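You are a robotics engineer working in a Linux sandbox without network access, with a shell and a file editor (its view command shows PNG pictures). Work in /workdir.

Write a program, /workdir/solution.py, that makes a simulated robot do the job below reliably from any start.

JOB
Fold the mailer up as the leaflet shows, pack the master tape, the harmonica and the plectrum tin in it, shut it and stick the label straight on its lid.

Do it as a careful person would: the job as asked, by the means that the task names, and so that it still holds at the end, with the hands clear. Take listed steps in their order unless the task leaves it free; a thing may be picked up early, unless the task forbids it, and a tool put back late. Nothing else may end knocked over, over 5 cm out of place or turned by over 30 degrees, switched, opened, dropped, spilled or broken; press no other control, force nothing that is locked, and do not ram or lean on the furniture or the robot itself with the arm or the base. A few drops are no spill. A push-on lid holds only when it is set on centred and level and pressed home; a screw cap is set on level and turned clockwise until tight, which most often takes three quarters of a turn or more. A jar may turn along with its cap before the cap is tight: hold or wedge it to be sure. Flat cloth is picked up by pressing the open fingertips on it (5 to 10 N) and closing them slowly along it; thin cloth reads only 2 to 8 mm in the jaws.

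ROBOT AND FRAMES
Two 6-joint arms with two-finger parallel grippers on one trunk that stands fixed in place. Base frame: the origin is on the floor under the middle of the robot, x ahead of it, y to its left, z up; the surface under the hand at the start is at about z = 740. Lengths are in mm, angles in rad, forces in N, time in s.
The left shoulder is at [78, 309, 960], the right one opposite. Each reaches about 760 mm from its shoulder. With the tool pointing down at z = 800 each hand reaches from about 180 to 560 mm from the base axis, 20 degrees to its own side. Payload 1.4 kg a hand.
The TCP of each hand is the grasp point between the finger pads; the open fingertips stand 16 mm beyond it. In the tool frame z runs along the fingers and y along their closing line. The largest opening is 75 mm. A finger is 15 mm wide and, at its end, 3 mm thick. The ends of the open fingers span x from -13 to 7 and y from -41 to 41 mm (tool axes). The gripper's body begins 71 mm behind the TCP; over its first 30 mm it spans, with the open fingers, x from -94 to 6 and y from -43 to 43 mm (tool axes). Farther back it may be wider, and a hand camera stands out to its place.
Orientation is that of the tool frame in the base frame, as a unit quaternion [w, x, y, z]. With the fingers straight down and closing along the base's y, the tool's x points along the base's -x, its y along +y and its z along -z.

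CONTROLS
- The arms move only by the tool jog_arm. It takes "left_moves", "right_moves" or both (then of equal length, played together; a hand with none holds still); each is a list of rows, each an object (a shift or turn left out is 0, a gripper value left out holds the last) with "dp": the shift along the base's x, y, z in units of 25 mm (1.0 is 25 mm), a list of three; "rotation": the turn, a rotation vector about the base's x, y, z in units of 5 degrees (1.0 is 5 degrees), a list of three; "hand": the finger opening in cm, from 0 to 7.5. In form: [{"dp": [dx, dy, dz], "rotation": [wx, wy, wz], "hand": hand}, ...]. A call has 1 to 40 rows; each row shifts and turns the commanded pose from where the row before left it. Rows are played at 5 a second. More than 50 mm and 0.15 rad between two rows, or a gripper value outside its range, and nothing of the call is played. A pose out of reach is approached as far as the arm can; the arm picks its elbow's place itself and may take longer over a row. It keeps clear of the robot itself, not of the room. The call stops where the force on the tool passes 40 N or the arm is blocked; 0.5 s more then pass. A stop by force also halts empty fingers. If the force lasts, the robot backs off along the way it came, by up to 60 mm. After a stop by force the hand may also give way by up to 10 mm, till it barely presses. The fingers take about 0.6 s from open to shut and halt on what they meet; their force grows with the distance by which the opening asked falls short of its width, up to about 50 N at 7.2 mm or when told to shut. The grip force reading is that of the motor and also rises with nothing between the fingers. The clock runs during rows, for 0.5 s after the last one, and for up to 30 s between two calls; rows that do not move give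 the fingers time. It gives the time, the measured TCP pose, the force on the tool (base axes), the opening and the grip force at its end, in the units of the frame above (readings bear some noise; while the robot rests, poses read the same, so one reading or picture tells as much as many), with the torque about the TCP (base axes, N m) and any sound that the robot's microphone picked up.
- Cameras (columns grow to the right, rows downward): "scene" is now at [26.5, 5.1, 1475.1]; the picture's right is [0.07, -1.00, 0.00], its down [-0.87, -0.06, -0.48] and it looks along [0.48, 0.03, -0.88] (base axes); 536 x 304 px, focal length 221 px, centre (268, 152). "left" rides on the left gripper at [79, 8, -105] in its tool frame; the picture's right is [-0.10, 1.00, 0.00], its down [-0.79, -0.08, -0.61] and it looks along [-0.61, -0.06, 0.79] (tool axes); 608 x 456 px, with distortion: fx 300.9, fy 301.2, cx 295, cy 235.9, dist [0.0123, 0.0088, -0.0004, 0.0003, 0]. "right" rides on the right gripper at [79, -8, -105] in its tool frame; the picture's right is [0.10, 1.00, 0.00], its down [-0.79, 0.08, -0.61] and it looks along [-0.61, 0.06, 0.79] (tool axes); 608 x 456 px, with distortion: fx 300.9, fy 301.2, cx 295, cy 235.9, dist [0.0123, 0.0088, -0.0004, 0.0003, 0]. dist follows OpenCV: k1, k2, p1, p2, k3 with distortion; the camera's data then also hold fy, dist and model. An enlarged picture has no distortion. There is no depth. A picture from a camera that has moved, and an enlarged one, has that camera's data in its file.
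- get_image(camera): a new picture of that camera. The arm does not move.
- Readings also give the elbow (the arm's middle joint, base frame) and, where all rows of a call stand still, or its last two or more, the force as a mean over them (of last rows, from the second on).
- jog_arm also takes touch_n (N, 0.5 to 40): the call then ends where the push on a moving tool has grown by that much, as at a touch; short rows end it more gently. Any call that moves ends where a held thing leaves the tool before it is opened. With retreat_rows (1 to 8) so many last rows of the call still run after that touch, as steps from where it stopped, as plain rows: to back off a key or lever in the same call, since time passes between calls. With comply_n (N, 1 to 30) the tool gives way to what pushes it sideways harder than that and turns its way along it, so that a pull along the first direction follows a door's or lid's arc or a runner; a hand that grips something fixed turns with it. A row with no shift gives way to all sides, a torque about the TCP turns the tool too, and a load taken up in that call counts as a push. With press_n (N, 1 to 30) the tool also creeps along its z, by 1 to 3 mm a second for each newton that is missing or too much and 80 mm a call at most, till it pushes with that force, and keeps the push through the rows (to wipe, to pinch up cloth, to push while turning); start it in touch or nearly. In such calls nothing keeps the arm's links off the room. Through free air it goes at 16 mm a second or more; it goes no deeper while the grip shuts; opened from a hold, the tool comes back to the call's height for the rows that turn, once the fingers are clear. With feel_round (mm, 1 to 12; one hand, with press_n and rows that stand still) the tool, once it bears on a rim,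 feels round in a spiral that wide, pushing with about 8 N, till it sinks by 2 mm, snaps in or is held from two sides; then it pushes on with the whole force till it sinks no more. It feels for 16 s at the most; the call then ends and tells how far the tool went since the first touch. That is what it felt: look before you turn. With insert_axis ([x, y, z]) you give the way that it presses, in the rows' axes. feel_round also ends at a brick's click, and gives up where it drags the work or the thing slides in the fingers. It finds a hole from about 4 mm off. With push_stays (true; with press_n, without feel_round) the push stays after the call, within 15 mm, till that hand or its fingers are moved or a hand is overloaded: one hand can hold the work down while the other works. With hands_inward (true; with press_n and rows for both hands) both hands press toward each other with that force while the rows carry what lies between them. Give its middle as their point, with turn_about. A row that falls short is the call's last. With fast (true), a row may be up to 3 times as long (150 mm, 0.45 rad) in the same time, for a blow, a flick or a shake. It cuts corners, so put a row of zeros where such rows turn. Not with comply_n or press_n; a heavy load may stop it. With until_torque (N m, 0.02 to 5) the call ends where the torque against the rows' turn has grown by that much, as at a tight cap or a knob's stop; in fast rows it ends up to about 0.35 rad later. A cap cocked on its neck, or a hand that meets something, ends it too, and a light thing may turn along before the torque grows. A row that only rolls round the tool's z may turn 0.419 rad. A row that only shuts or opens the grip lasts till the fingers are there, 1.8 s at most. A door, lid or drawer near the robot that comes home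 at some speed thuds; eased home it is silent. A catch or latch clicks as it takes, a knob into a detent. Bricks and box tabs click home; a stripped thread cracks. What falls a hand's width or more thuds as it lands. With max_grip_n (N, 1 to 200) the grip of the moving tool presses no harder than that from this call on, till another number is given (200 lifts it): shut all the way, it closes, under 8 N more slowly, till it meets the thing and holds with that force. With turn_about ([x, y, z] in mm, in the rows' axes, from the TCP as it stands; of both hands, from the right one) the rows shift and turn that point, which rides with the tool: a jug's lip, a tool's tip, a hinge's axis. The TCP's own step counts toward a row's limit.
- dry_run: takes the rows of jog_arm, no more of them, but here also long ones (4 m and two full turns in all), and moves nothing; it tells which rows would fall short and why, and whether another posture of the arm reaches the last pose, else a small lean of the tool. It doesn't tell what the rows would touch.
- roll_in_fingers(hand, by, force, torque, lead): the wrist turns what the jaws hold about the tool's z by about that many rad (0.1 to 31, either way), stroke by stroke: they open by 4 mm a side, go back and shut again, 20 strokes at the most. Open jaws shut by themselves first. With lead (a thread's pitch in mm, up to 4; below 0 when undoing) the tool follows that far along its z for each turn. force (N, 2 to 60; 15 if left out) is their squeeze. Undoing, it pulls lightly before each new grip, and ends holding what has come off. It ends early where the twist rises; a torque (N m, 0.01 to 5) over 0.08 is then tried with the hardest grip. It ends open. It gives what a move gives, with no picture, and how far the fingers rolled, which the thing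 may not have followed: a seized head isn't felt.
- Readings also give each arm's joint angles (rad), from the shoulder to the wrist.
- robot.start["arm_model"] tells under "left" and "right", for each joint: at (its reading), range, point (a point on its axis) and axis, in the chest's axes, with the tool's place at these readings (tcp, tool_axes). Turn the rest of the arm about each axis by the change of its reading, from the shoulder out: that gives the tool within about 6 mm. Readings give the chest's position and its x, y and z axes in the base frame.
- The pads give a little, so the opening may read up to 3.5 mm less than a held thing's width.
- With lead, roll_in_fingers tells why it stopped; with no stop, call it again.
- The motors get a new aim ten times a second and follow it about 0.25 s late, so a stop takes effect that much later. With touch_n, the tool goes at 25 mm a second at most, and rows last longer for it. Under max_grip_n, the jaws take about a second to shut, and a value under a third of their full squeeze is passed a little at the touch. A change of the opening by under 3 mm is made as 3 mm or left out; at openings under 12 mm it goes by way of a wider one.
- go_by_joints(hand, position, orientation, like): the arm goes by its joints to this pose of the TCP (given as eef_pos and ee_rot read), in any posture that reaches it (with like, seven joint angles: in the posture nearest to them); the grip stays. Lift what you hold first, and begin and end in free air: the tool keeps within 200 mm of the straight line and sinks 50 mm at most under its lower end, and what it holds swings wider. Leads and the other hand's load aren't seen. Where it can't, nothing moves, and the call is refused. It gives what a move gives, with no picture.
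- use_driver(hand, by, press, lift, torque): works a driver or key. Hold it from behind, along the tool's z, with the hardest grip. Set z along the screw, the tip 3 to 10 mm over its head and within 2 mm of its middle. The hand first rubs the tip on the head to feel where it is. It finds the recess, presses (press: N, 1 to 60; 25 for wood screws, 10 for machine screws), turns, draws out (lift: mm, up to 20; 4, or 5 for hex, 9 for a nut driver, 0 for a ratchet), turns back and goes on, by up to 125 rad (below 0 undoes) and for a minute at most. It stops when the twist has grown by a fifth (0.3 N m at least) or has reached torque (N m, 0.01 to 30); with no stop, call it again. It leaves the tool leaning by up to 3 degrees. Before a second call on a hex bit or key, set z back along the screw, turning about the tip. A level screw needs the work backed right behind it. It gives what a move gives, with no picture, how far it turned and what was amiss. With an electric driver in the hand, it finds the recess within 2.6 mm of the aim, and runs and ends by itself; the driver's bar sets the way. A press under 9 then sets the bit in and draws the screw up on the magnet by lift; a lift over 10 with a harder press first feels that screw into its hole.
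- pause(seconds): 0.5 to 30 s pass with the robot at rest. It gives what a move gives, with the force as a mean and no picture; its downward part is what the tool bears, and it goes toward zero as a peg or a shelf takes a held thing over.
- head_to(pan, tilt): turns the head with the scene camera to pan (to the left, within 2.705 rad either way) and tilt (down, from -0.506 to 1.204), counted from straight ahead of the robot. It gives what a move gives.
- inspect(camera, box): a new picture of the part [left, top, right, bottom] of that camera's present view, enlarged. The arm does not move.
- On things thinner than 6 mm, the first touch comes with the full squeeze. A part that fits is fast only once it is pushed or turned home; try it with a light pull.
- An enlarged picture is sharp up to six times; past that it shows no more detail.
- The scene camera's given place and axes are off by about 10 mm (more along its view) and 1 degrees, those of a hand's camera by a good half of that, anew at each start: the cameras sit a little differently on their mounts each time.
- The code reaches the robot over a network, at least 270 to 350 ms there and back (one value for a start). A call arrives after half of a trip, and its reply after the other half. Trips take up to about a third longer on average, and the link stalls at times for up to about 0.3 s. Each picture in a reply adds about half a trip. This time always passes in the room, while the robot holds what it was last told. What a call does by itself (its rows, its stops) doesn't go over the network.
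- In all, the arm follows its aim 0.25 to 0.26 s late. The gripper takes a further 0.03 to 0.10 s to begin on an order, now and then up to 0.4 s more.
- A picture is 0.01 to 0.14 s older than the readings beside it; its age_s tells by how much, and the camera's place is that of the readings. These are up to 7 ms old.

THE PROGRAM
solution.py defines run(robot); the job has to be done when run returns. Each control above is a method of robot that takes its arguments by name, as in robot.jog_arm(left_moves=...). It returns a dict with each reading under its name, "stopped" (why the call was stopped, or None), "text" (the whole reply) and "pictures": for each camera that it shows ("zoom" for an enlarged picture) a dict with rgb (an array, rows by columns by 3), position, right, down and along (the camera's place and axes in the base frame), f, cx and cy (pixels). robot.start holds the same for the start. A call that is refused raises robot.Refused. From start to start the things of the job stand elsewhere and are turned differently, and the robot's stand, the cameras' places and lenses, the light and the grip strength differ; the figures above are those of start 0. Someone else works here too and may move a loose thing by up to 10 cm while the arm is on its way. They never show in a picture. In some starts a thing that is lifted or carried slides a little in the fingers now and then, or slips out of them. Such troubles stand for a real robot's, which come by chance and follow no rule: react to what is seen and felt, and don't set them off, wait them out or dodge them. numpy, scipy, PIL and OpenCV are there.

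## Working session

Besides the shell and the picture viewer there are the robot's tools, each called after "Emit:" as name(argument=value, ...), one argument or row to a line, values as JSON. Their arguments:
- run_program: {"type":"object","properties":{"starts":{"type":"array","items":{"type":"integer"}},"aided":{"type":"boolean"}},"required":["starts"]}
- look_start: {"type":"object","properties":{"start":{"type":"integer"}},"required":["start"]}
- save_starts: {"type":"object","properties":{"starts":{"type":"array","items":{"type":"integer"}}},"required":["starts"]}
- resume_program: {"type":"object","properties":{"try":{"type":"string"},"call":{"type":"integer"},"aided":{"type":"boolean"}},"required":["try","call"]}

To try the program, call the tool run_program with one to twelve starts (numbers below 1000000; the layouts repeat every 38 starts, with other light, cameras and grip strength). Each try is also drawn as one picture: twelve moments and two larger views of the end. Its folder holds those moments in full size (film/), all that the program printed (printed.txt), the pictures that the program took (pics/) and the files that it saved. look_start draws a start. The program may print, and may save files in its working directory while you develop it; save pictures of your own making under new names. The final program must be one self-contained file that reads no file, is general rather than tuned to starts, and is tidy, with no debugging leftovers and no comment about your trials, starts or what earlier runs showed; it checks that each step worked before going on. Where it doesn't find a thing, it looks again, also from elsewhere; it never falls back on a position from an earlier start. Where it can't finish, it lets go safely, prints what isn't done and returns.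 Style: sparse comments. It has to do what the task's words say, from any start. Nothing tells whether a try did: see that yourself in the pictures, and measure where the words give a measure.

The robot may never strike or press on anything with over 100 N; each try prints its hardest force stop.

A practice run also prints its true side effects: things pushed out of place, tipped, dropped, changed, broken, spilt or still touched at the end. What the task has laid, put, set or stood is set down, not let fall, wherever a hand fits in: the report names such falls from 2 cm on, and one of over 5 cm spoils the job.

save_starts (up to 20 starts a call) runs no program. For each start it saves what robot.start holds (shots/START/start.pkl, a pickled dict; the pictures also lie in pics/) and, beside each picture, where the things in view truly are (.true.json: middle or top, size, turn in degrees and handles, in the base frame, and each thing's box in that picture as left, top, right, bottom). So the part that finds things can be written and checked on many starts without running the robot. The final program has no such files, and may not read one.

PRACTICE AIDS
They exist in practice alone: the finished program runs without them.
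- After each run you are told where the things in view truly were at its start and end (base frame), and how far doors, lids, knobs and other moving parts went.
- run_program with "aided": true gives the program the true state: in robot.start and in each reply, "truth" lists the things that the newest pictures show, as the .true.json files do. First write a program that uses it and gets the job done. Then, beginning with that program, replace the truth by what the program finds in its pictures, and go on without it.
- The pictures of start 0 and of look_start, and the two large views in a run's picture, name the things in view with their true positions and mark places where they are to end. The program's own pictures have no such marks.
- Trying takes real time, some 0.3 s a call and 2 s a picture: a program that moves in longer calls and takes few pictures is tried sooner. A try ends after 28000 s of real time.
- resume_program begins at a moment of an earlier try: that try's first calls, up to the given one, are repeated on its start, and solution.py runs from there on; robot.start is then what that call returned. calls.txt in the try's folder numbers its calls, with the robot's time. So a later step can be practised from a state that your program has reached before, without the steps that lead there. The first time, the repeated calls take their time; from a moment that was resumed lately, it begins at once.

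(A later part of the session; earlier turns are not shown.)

Emit:
resume_program(
  try="076_start14",
  call=158,
  aided=true,
)

```text
start 14: the program ran to its end; ended at 931 s after 279 calls; force stops 0; side effects: none; picture: runs/078_start14/film.png
truly, at the start (base frame, mm): mailer middle [368.0, 138.0, 741.0], turned -98.0 degrees; master tape middle [443.0, -218.0, 752.0], turned 114.0 degrees; mailer inside top [372.0, 137.0, 743.0], turned -98.0 degrees; harmonica middle [353.0, -252.0, 753.0], turned 107.0 degrees; plectrum tin middle [272.0, -283.0, 752.0], turned 117.0 degrees; label middle [389.0, 487.0, 815.0], turned -117.0 degrees; mailer front wall middle [277.0, 150.0, 741.0], turned to 0.0 degrees (shut 90.0, open 0.0); mailer right front ear middle [264.0, 46.0, 741.0], turned to -0.0 degrees (shut 90.0, open 0.0); mailer left front ear middle [293.0, 254.0, 741.0], turned to -0.0 degrees (shut 90.0, open 0.0); mailer right outer wall middle [352.0, 20.0, 741.0], turned to -0.0 degrees (shut 90.0, open 0.0); mailer left outer wall middle [384.0, 256.0, 741.0], turned to -0.0 degrees (shut 90.0, open 0.0); mailer back wall middle [460.0, 125.0, 741.0], turned to -0.0 degrees (shut 90.0, open 0.0); mailer right wall top middle [347.0, -19.0, 741.0], turned to 0.0 degrees (shut 90.0, open 0.0); mailer left wall top middle [390.0, 294.0, 741.0], turned to 0.0 degrees (shut 90.0, open 0.0); mailer right back ear middle [444.0, 21.0, 741.0], turned to 0.0 degrees (shut 90.0, open 0.0); mailer left back ear middle [472.0, 229.0, 741.0], turned to 0.0 degrees (shut 90.0, open 0.0)
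truly, at the end (base frame, mm): mailer middle [201.0, -404.0, 806.0], turned -82.0 degrees; master tape middle [443.0, -218.0, 752.0], turned 114.0 degrees; mailer inside top [203.0, -403.0, 803.0], turned -82.0 degrees; harmonica middle [353.0, -252.0, 753.0], turned 107.0 degrees; plectrum tin middle [272.0, -283.0, 752.0], turned 117.0 degrees; label middle [389.0, 487.0, 815.0], turned -117.0 degrees; mailer left front ear middle [222.0, -324.0, 850.0], turned to 89.6 degrees (shut 90.0, open 0.0); mailer left outer wall middle [224.0, -317.0, 818.0], turned to 89.7 degrees (shut 90.0, open 0.0); mailer front wall middle [232.0, -406.0, 866.0], turned to 88.2 degrees (shut 90.0, open 0.0); mailer left lid wing middle [315.0, -283.0, 767.0], turned to 0.7 degrees (shut 90.0, open 0.0); purple post tray middle [360.0, -249.0, 746.0], turned 111.0 degrees; mailer lid middle [329.0, -380.0, 756.0], turned to -0.9 degrees (shut 90.0, open 0.0); mailer tuck flap middle [415.0, -368.0, 759.0], turned to -0.8 degrees (shut 90.0, open 0.0); mailer right inner wall middle [284.0, -486.0, 802.0], turned to 70.4 degrees (shut 90.0, open 0.0); mailer right outer wall middle [243.0, -504.0, 798.0], turned to 51.9 degrees (shut 90.0, open 0.0); mailer right lid wing middle [343.0, -477.0, 746.0], turned to 1.1 degrees (shut 90.0, open 0.0)
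truly, parts that move: mailer front wall turns from 90 (shut) to 0 (open) degrees: 0 at the start, 0 to 141.4 on the way, 88.2 at the end; mailer right front ear turns from 90 (shut) to 0 (open) degrees: -0 at the start, -13.1 to 163.7 on the way, 88.8 at the end; mailer left front ear turns from 90 (shut) to 0 (open) degrees: -0 at the start, -13.1 to 166.9 on the way, 89.6 at the end; mailer right outer wall turns from 90 (shut) to 0 (open) degrees: -0 at the start, -0 to 90.5 on the way, 51.9 at the end; mailer left outer wall turns from 90 (shut) to 0 (open) degrees: -0 at the start, -0.1 to 90.6 on the way, 89.7 at the end; mailer back wall turns from 90 (shut) to 0 (open) degrees: -0 at the start, -0 to 140.6 on the way, 88.4 at the end; mailer right wall top turns from 90 (shut) to 0 (open) degrees: 0 at the start, 0 to 78.4 on the way, 42.8 at the end; mailer left wall top turns from 90 (shut) to 0 (open) degrees: 0 at the start, -0.2 to 81.2 on the way, 79.4 at the end
Trouble: the right wall did not click home
Trouble: the mailer could not be made out
Trouble: the mailer could not be made out
Trouble: the mailer could not be made out
Trouble: the mailer could not be made out
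Trouble: the mailer could not be made out
```

```bash
cd /workdir; for d in $(ls -d runs/* | tail -2); do echo "## $d"; grep -v '^travel\|TEXT\|^sight\|^find\|^spot\|truth' $d/log.txt | sed -E 's/ (fear|bear|wing)[LR]=[-0-9.]+//g' | cut -c1-170; done
```

```text
## runs/077_start9
== left
place 595 [420. -75.] -92.0 room 25
passing 141.02
locate [419.5 -73.5] -92.39 {} moved [-1.5 -0.5 -0.4] sd [1.8 1.9 0.3] 206 313
ear back=87.3 front=88.0 innerR=101.1 outerR=90.0 topR=79.3
ear back=87.5 front=88.1 innerR=100.9 outerR=90.0 topR=79.5
under -4.85 0.95 0.97 back=87.6 front=88.1 innerL=5.6 topL=5.9 innerR=100.8 outerR=90.0 topR=79.6
sweep (90, 121, 14, 54, 25, 1) back=87.6 front=88.1 innerL=6.1 outerL=84.7 topL=6.8 innerR=100.7 outerR=90.0 topR=79.7
rolled 15.7 back=87.6 innerL=63.6 outerL=90.1 topL=97.5 innerR=100.6 outerR=89.7 topR=79.8
squeezed 15.9 innerL=63.1 outerL=89.9 topL=98.1 innerR=100.6 outerR=89.8 topR=79.8
again 21.1 innerL=72.4 outerL=89.7 topL=91.3 innerR=100.5 outerR=89.8 topR=79.8
latch 0 25.4 0 innerL=71.5 outerL=89.2 topL=92.5 innerR=100.5 outerR=89.7 topR=79.9
latch -4 26.3 0 innerL=74.6 outerL=89.9 topL=89.5 innerR=100.5 outerR=89.7 topR=79.9
latch -8 28.9 0 innerL=76.5 outerL=90.3 topL=87.7 innerR=100.5 outerR=89.7 topR=79.9
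latch -8 28.9 0 innerL=76.6 outerL=90.3 topL=87.6 innerR=100.4 outerR=89.7 topR=79.9
latch 0 24.3 0 innerL=75.9 outerL=89.1 topL=89.3 innerR=100.4 outerR=89.7 topR=79.9
latch -4 25.0 0 innerL=80.3 outerL=90.3 topL=85.0 innerR=100.4 outerR=89.7 topR=79.9
latch -8 27.6 0 innerL=80.7 outerL=90.3 topL=84.7 innerR=100.4 outerR=89.7 topR=80.0
latch -8 27.6 0 innerL=80.8 outerL=90.3 topL=84.6 innerR=100.4 outerR=89.7 topR=80.0
latch 0 22.4 0 innerL=81.5 outerL=89.1 topL=85.5 innerR=100.4 outerR=89.7 topR=80.0
latch -4 22.1 0 innerL=88.7 outerL=90.3 topL=79.2 innerR=100.4 outerR=89.7 topR=80.0
latch -8 25.0 0 innerL=88.8 outerL=90.3 topL=79.1 innerR=100.3 outerR=89.7 topR=80.0
latch -8 25.1 0 innerL=88.9 outerL=90.3 topL=79.1 innerR=100.3 outerR=89.7 topR=80.0
STOPPED 256 stopped in row 4 (left hand): the held thing left the tool; the commanded pose is now the measured one
latch 0 21.2 0 innerL=86.0 outerL=89.1 topL=82.2 innerR=100.3 outerR=89.7 topR=80.0
latch -4 21.8 0 innerL=89.5 outerL=90.3 topL=78.7 innerR=100.3 outerR=89.7 topR=80.1
latch -8 24.6 0 innerL=89.6 outerL=90.3 topL=78.6 innerR=100.3 outerR=89.7 topR=80.1
latch -8 25.1 0 innerL=89.8 outerL=90.3 topL=78.5 innerR=100.3 outerR=89.8 topR=80.1
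latch 0 20.2 0 innerL=88.7 outerL=89.2 topL=80.3 innerR=100.2 outerR=89.7 topR=80.1
latch -4 21.1 0 innerL=92.0 outerL=90.3 topL=77.0 innerR=100.2 outerR=89.8 topR=80.1
latch -8 24.1 0 innerL=92.2 outerL=90.3 topL=76.9 innerR=100.2 outerR=89.8 topR=80.2
latch -8 24.1 0 innerL=92.3 outerL=90.3 topL=76.9 innerR=100.2 outerR=89.8 topR=80.2
STOPPED 265 stopped in row 4 (left hand): the held thing left the tool; the commanded pose is now the measured one
latch 0 20.0 0 innerL=89.2 outerL=89.2 topL=80.0 innerR=100.2 outerR=89.8 topR=80.2
latch -4 20.7 0 innerL=92.4 outerL=90.3 topL=76.8 innerR=100.1 outerR=89.8 topR=80.2
latch -8 22.9 0 innerL=94.2 outerL=90.4 topL=75.6 innerR=100.1 outerR=89.8 topR=80.2
latch -8 22.9 0 innerL=94.3 outerL=90.4 topL=75.5 innerR=100.1 outerR=89.9 topR=80.2
latch 0 16.9 0 innerL=96.9 outerL=89.3 topL=75.0 innerR=100.1 outerR=89.8 topR=80.3
latch -4 17.8 0 innerL=99.2 outerL=90.3 topL=72.7 innerR=100.1 outerR=89.9 topR=80.3
latch -8 20.5 0 innerL=99.7 outerL=90.4 topL=72.4 innerR=100.0 outerR=89.9 topR=80.3
latch -8 20.5 0 innerL=99.8 outerL=90.4 topL=72.3 innerR=100.0 outerR=89.9 topR=80.4
STOPPED 274 stopped in row 4 (left hand): the held thing left the tool; the commanded pose is now the measured one
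latch 0 16.6 0 innerL=97.7 outerL=89.4 topL=74.5 innerR=100.0 outerR=89.9 topR=80.4
latch -4 17.2 0 innerL=100.6 outerL=90.1 topL=72.2 innerR=99.9 outerR=89.9 topR=80.4
latch -8 20.4 0 innerL=101.3 outerL=90.4 topL=71.6 innerR=99.9 outerR=89.9 topR=80.4
latch -8 20.4 0 innerL=101.4 outerL=90.4 topL=71.5 innerR=99.9 outerR=89.9 topR=80.5
latch 0 15.9 0 innerL=99.8 outerL=89.4 topL=73.2 innerR=99.9 outerR=89.9 topR=80.5
latch -4 16.4 0 innerL=102.1 outerL=90.3 topL=71.2 innerR=99.8 outerR=89.8 topR=80.5
latch -8 19.6 0 innerL=102.3 outerL=90.4 topL=71.0 innerR=99.8 outerR=89.8 topR=80.6
latch -8 19.5 0 innerL=102.4 outerL=90.4 topL=71.0 innerR=99.8 outerR=89.8 topR=80.6
again 8.7 innerL=107.4 outerL=89.9 topL=72.8 innerR=99.6 outerR=90.0 topR=80.8
latch 0 8.7 0 innerL=106.4 outerL=89.9 topL=73.8 innerR=99.5 outerR=89.8 topR=80.9
latch -4 9.2 0 innerL=103.7 outerL=90.3 topL=76.6 innerR=99.4 outerR=89.7 topR=80.9
latch -8 14.0 2 innerL=99.6 outerL=90.3 topL=80.7 innerR=99.4 outerR=89.7 topR=80.9
place 595 [418. -73.] -92.0 room 25
locate [416.1 -73.9] -92.26 {'lid': 1} moved [ 0.9 -1.8 -0.3] sd [1.1 1.3 0.2 0.3] 1050 1254
CHECKPOINT left call 308 t 715.6
## runs/078_start14
== right
place 595 [385. 157.] -81.0 room 21.66
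passing 54.34
locate [406.5  53. ] 177.04 {} moved [ 0.1 -1.1  0.1] sd [1.6 1.2 0.2] 490 531
pinch 2.4 back=65.8 front=86.7 lid=-0.2
locate [385.6 154.9] -81.48 {'back': 69, 'lid': -1, 'front': 83} moved [ 2.2  0.3 -0.5] sd [1.1 1.3 0.2 0.8 1.2 1. ] 1138 1179
locate [386.3 154. ] -81.41 {} moved [0.9 0.6 0.1] sd [1.1 1.2 0.2] 920 998
ear back=68.4 front=71.7 outerR=0.2
ear back=51.9 front=71.7
straight back=82.1 front=71.7
straight back=77.8 front=71.7 lid=-1.9
sweep (94, 55, 58, 26, 15, 2.5) back=77.6 front=92.4
sweep (65, 90, 58, 30, 15, 0) back=77.6 front=84.4
under -2.78 0.45 1.33 back=77.6 front=84.4 innerR=4.3 outerR=3.0 topR=4.6
sweep (90, 121, -14, 54, 25, 1) back=77.4 front=84.4 innerR=6.4 outerR=85.5 topR=7.1
rolled 13.4 back=77.9 front=84.2 innerR=110.0 outerR=90.5 topR=56.3
squeezed 12.8 back=78.5 front=84.2 innerR=113.1 outerR=90.3 topR=54.8
again 9.7 back=78.6 front=84.2 innerR=123.8 outerR=90.4 topR=54.2
latch 0 8.6 0 back=79.8 front=84.2 innerR=121.3 outerR=90.4 topR=58.2
latch -4 9.5 0 back=80.2 front=84.2 innerR=120.9 outerR=90.4 topR=58.7
latch -8 15.2 0 back=80.5 front=84.2 innerR=120.4 outerR=90.4 topR=58.8
latch -8 15.0 0 back=80.7 front=84.2 innerR=119.9 outerR=90.4 topR=59.6
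latch 0 10.1 0 back=80.9 front=84.2 innerR=119.7 outerR=90.3 topR=58.4
latch -4 9.2 0 back=80.9 front=84.2 innerR=119.3 outerR=90.3 topR=60.4
latch -8 13.6 0 back=81.1 front=84.2 innerR=118.3 outerR=90.3 topR=61.3
latch -8 13.9 0 back=81.2 front=84.2 innerR=118.3 outerR=90.3 topR=61.4
latch 0 8.6 0 back=81.2 front=84.2 innerR=118.9 outerR=90.3 topR=60.8
latch -4 9.9 0 back=81.3 front=84.2 innerR=117.8 outerR=90.3 topR=61.9
latch -8 13.9 0 back=81.5 front=84.2 innerR=114.8 outerR=90.3 topR=65.1
latch -8 14.1 0 back=81.6 front=84.2 innerR=114.5 outerR=90.3 topR=65.3
latch 0 9.0 0 back=81.7 front=84.2 innerR=114.7 outerR=90.1 topR=65.1
latch -4 9.0 0 back=81.7 front=84.2 innerR=114.4 outerR=90.3 topR=65.5
latch -8 13.2 0 back=81.7 front=84.2 innerR=113.8 outerR=90.3 topR=66.1
latch -8 13.6 0 back=81.8 front=84.2 innerR=113.5 outerR=90.3 topR=66.4
latch 0 9.2 0 back=81.8 front=84.2 innerR=113.1 outerR=90.0 topR=66.8
latch -4 9.9 0 back=81.9 front=84.2 innerR=112.0 outerR=90.3 topR=68.0
latch -8 11.2 0 back=81.9 front=84.2 innerR=112.1 outerR=90.4 topR=67.8
latch -8 11.2 0 back=81.9 front=84.2 innerR=112.1 outerR=90.4 topR=67.8
latch 0 9.2 0 back=81.9 front=84.2 innerR=113.5 outerR=90.0 topR=66.5
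latch -4 9.9 0 back=82.0 front=84.2 innerR=111.4 outerR=90.3 topR=68.5
latch -8 13.4 0 back=82.1 front=84.2 innerR=110.6 outerR=90.3 topR=69.4
latch -8 13.9 0 back=82.1 front=84.2 innerR=110.0 outerR=90.3 topR=70.0
latch 0 8.6 0 back=82.2 front=84.1 innerR=110.8 outerR=89.9 topR=69.2
latch -4 9.9 0 back=82.2 front=84.1 innerR=110.6 outerR=90.3 topR=69.4
latch -8 13.4 0 back=82.2 front=84.1 innerR=109.7 outerR=90.3 topR=70.4
latch -8 13.4 0 back=82.2 front=84.1 innerR=109.6 outerR=90.3 topR=70.4
latch 0 9.2 0 back=82.3 front=84.1 innerR=109.8 outerR=89.9 topR=70.2
latch -4 9.9 0 back=82.3 front=84.1 innerR=109.0 outerR=90.2 topR=71.0
latch -8 12.5 0 back=82.3 front=84.1 innerR=108.4 outerR=90.3 topR=71.7
latch -8 12.5 0 back=82.4 front=84.1 innerR=108.3 outerR=90.3 topR=71.8
latch 0 8.8 0 back=82.4 front=84.0 innerR=109.2 outerR=89.9 topR=70.9
latch -4 9.9 0 back=82.4 front=84.0 innerR=108.8 outerR=90.2 topR=71.3
latch -8 13.2 0 back=82.4 front=84.0 innerR=107.8 outerR=90.3 topR=72.3
latch -8 13.2 0 back=82.4 front=84.0 innerR=107.8 outerR=90.3 topR=72.3
again 8.6 back=81.0 front=84.0 innerR=115.9 outerR=90.2 topR=63.9
latch 0 8.6 0 back=81.2 front=83.9 innerR=116.0 outerR=90.3 topR=63.8
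latch -4 10.6 0 back=81.3 front=83.7 innerR=115.7 outerR=90.3 topR=64.1
latch -8 14.1 0 back=81.5 front=83.7 innerR=115.5 outerR=90.3 topR=64.3
latch -8 14.1 0 back=81.5 front=83.7 innerR=115.4 outerR=90.3 topR=64.4
latch 0 9.0 0 back=81.5 front=83.7 innerR=115.8 outerR=90.2 topR=64.0
latch -4 9.0 0 back=81.6 front=83.7 innerR=114.9 outerR=90.3 topR=65.0
latch -8 13.0 0 back=81.7 front=83.7 innerR=113.5 outerR=90.3 topR=66.3
latch -8 13.2 0 back=81.8 front=83.7 innerR=113.3 outerR=90.3 topR=66.6
latch 0 9.2 0 back=81.9 front=83.7 innerR=112.8 outerR=90.0 topR=67.1
latch -4 9.7 0 back=81.9 front=83.7 innerR=112.7 outerR=90.3 topR=67.3
latch -8 13.4 0 back=82.0 front=83.7 innerR=111.4 outerR=90.3 topR=68.5
latch -8 13.6 0 back=82.0 front=83.7 innerR=111.3 outerR=90.3 topR=68.6
latch 0 9.2 0 back=82.1 front=83.7 innerR=110.9 outerR=89.9 topR=69.1
latch -4 9.7 0 back=82.1 front=83.6 innerR=110.7 outerR=90.3 topR=69.3
latch -8 13.6 0 back=82.2 front=83.7 innerR=108.9 outerR=90.3 topR=71.2
latch -8 13.6 0 back=82.2 front=83.7 innerR=108.9 outerR=90.3 topR=71.2
latch 0 8.6 0 back=82.3 front=83.6 innerR=109.7 outerR=89.9 topR=70.4
latch -4 9.9 0 back=82.3 front=83.6 innerR=109.1 outerR=90.2 topR=70.9
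latch -8 13.2 0 back=82.3 front=83.6 innerR=108.1 outerR=90.3 topR=72.0
latch -8 13.2 0 back=82.4 front=83.6 innerR=108.0 outerR=90.3 topR=72.0
latch 0 9.2 0 back=82.4 front=83.6 innerR=108.5 outerR=89.9 topR=71.6
latch -4 9.9 0 back=82.4 front=83.6 innerR=107.3 outerR=90.2 topR=72.8
latch -8 13.0 0 back=82.5 front=83.6 innerR=105.2 outerR=90.3 topR=75.0
latch -8 13.2 0 back=82.6 front=83.6 innerR=105.1 outerR=90.3 topR=75.1
latch 0 9.2 0 back=82.6 front=83.5 innerR=105.3 outerR=89.8 topR=74.9
latch -4 9.0 0 back=82.6 front=83.5 innerR=105.1 outerR=90.3 topR=75.1
latch -8 12.8 0 back=82.6 front=83.5 innerR=104.0 outerR=90.3 topR=76.2
latch -8 12.8 0 back=82.7 front=83.5 innerR=104.0 outerR=90.3 topR=76.2
latch 0 8.8 0 back=82.7 front=83.5 innerR=104.1 outerR=89.8 topR=76.2
latch -4 9.9 0 back=82.7 front=83.5 innerR=103.8 outerR=90.0 topR=76.3
latch -8 13.2 0 back=82.8 front=83.5 innerR=103.0 outerR=90.3 topR=77.2
latch -8 13.2 0 back=82.8 front=83.5 innerR=103.0 outerR=90.3 topR=77.2
latch 0 9.2 0 back=82.8 front=83.5 innerR=103.2 outerR=89.7 topR=77.0
latch -4 9.0 0 back=82.8 front=83.5 innerR=103.1 outerR=90.3 topR=77.2
latch -8 12.8 0 back=82.8 front=83.5 innerR=101.9 outerR=90.3 topR=78.3
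latch -8 12.8 0 back=82.9 front=83.5 innerR=101.9 outerR=90.3 topR=78.4
FAILED the right wall did not click home ['right_wall:128', 'right_work:115', 'latch_side_wall:232'] back=82.6 front=83.4 outerL=0.2 innerR=107.2 outerR=89.8 topR=73.0
locate [385.6 157.2] -81.85 {'outerR': 1, 'topR': 1, 'innerR': 1} moved [-2.3  0.3 -0.4] sd [1.1 1.4 0.2 5.7 9.1 9.2] 853 1157
locate [385.6 157.2] -81.85 {'outerR': 1, 'topR': 1, 'innerR': 1} moved [-2.3  0.3 -0.4] sd [1.1 1.4 0.2 5.7 9.1 9.2] 853 1157
locate [385.6 157.4] -81.88 {'outerR': 42, 'topR': 0, 'innerR': 0} moved [-2.5  0.3 -0.4] sd [ 1.1  1.4  0.2  6.5 10.  10. ] 866 1136
locate [385.5 157.4] -81.89 {'outerR': 49, 'topR': 0, 'innerR': 75} moved [-2.6  0.3 -0.4] sd [1.1 1.4 0.2 3.9 8.1 7.6] 866 1121
locate [385.6 157.5] -81.89 {'outerR': 54, 'topR': 35, 'innerR': 70} moved [-2.6  0.3 -0.4] sd [1.1 1.4 0.2 8.5 9.8 9.9] 867 1148
locate [385.6 157.4] -81.86 {'outerR': 88, 'topR': 90, 'innerR': 90} moved [-2.5  0.4 -0.4] sd [ 1.1  1.3  0.2  0.7  9.9 10. ] 1076 1179
CHECKPOINT right call 299 t 681.7
== left
place 595 [420. -15.] -92.0 room 25
passing 23.49
locate [385.  157.5] -82.08 {} moved [-0.1 -0.6 -0.2] sd [1.  1.2 0.2] 660 795
locate [422.2 -10.3] -92.81 {} moved [-4.8  2.  -0.8] sd [1.7 1.9 0.2] 271 313
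ear back=82.5 front=83.3 innerR=108.4 outerR=89.9 topR=71.7
ear back=82.5 innerR=108.5 outerR=89.9 topR=71.6
under -4.17 2.78 -0.21 back=82.5 front=83.3 innerL=5.4 topL=5.7 innerR=108.5 outerR=90.0 topR=71.6
sweep (90, 121, 14, 54, 25, 1) back=82.5 front=83.3 innerL=6.2 topL=6.9 innerR=108.4 outerR=90.0 topR=71.8
rolled 14.3 back=82.5 innerL=85.3 outerL=90.6 topL=81.2 innerR=108.5 outerR=90.0 topR=71.6
squeezed 14.3 innerL=85.8 outerL=90.6 topL=80.9 innerR=108.5 outerR=90.0 topR=71.6
again 8.8 innerL=109.9 outerL=89.9 topL=70.2 innerR=108.7 outerR=89.9 topR=71.5
latch 0 8.8 0 innerL=109.4 outerL=89.9 topL=70.7 innerR=108.8 outerR=89.9 topR=71.4
latch -4 9.0 0 innerL=107.0 outerL=90.3 topL=73.2 innerR=108.8 outerR=89.9 topR=71.3
latch -8 13.2 0 innerL=102.9 outerL=90.3 topL=77.3 innerR=108.9 outerR=89.9 topR=71.3
latch -8 13.2 0 innerL=102.4 outerL=90.3 topL=77.8 innerR=108.9 outerR=89.9 topR=71.3
latch 0 9.5 2 innerL=99.5 outerL=89.6 topL=80.8 innerR=108.9 outerR=89.9 topR=71.3
place 595 [433. -13.] -92.0 room 24.95
locate [439.1 -19.5] -91.97 {'lid': -3} moved [6.3 6.3 0. ] sd [3.2 4.8 2.  3.4] 25 1283
locate [ 286.  -161.4] -152.23 {'lid': -1} moved [-3.4 -0.  -0.2] sd [2.2 2.7 1.3 1.2] 19 922
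STOPPED 358 stopped in row 8 (right hand): the held thing left the tool; the commanded pose is now the measured one
locate [ 279.8 -163.9] -152.34 {'lid': -1} moved [ 3.3 -0.7 -0.3] sd [2.7 6.9 1.6 2.5] 14 685
FAILED the mailer could not be made out ['left_wall:151', 'locate:144'] back=88.0 front=88.0 innerL=99.8 outerL=89.7 topL=79.5 lid=-0.7 innerR=94.8 outerR=87.2 topR=50.5
locate [435.7 -18.6] -93.29 {} moved [ 5.5  2.8 -1.3] sd [4.  7.1 2.8] 15 1294
locate [ 278.6 -160. ] -152.16 {} moved [ 2.5 -4.7 -0.2] sd [2.5 3.1 1.8] 26 862
locate [ 279.2 -160.8] -152.34 {} moved [ 2.3 -3.8 -0.3] sd [3.3 3.6 3. ] 15 706
FAILED the mailer could not be made out ['locate:144'] front=88.2 outerL=89.7 lid=-0.9 innerR=70.4 outerR=51.9 topR=42.8 tuck=-0.8
locate [435.1 -18.6] -93.33 {} moved [ 5.5  2.3 -1.3] sd [4.  7.2 2.9] 13 1318
locate [ 278.6 -161.1] -151.84 {} moved [ 3.  -3.7  0.2] sd [2.5 3.2 1.8] 28 880
locate [ 279.2 -162.1] -151.33 {} moved [ 3.  -2.6  0.7] sd [3.7 5.8 3.3] 14 693
FAILED the mailer could not be made out ['locate:144'] front=88.2 outerL=89.7 lid=-0.9 innerR=70.4 outerR=51.9 topR=42.8 tuck=-0.8
locate [433.2 -17.6] -94.07 {} moved [ 4.6  0.4 -2.1] sd [4.  7.2 2.8] 14 1315
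locate [ 278.7 -160.2] -152.08 {} moved [ 2.5 -4.5 -0.1] sd [2.5 3.1 1.8] 25 874
locate [ 280.7 -163.5] -151.92 {} moved [ 2.3 -0.6  0.1] sd [3.2 4.6 2.6] 14 714
FAILED the mailer could not be made out ['locate:144'] front=88.2 outerL=89.7 lid=-0.9 innerR=70.4 outerR=51.9 topR=42.8 tuck=-0.8
locate [433.8 -17.9] -93.88 {} moved [ 4.8  1.  -1.9] sd [3.9 7.1 2.8] 15 1292
locate [ 279.1 -160.4] -152.48 {} moved [ 2.2 -4.1 -0.5] sd [2.5 3.1 1.9] 24 882
locate [ 279.3 -162.4] -151.33 {} moved [ 3.  -2.2  0.7] sd [3.7 6.1 3.2] 14 722
FAILED the mailer could not be made out ['locate:144'] front=88.2 outerL=89.7 lid=-0.9 innerR=70.4 outerR=51.9 topR=42.8 tuck=-0.8
GAVE UP
```

```bash
cd /workdir && ls && wc -l *.py
```

```text
__pycache__
an1.pkl
an1.py
an10.py
an11.py
an12.py
an2.py
an3.py
an4.py
an5.py
an6.py
an7.py
an8.py
an9.py
arm.py
b1.py
b2.py
bak1
bak2
bak3
c1.py
c2.py
c3.py
c4.py
c5.py
cal.py
check.py
d1.py
d2.py
d3.py
d4.py
d5.py
dev.py
dev2.py
devrun.py
draw.py
ed.py
ends.sh
f1.py
f2.py
f3.py
fake.py
foot.py
geo.py
job.py
kin.py
label.py
layouts.py
lg.sh
lid.py
model.py
mont.py
o1.txt
o2.txt
opt.py
p1.py
p2.py
p3.py
p4.py
p5.py
pack.py
pics
plan.py
r1.py
recs.py
rect.py
rig.py
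room.py
rr.py
runs
see.py
shots
solution.py
start0
start21.py
sv.py
t1.py
t2.py
t3.py
t4.py
t5.py
t6.py
t7.py
task.py
tv.py
view
x1.py
x2.py
x3.py
    20 an1.py
    33 an10.py
    17 an11.py
    19 an12.py
    25 an2.py
    14 an3.py
    12 an4.py
    11 an5.py
    10 an6.py
    11 an7.py
    12 an8.py
    24 an9.py
   158 arm.py
    14 b1.py
    10 b2.py
    18 c1.py
    23 c2.py
    24 c3.py
     9 c4.py
     8 c5.py
   172 cal.py
    63 check.py
    22 d1.py
    12 d2.py
    23 d3.py
     9 d4.py
     8 d5.py
    68 dev.py
    65 dev2.py
    25 devrun.py
     7 draw.py
     4 ed.py
    41 f1.py
    19 f2.py
    17 f3.py
    50 fake.py
    54 foot.py
    22 geo.py
   288 job.py
    95 kin.py
    96 label.py
    26 layouts.py
   127 lid.py
   216 model.py
    19 mont.py
    16 opt.py
    25 p1.py
     7 p2.py
    23 p3.py
    13 p4.py
    18 p5.py
   133 pack.py
   190 plan.py
    10 r1.py
     6 recs.py
    23 rect.py
   236 rig.py
   107 room.py
     6 rr.py
    68 see.py
     5 solution.py
     6 start21.py
    10 sv.py
    18 t1.py
    25 t2.py
    11 t3.py
    11 t4.py
     8 t5.py
    15 t6.py
    15 t7.py
   286 task.py
     7 tv.py
    37 x1.py
    31 x2.py
    12 x3.py
  3398 total
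```

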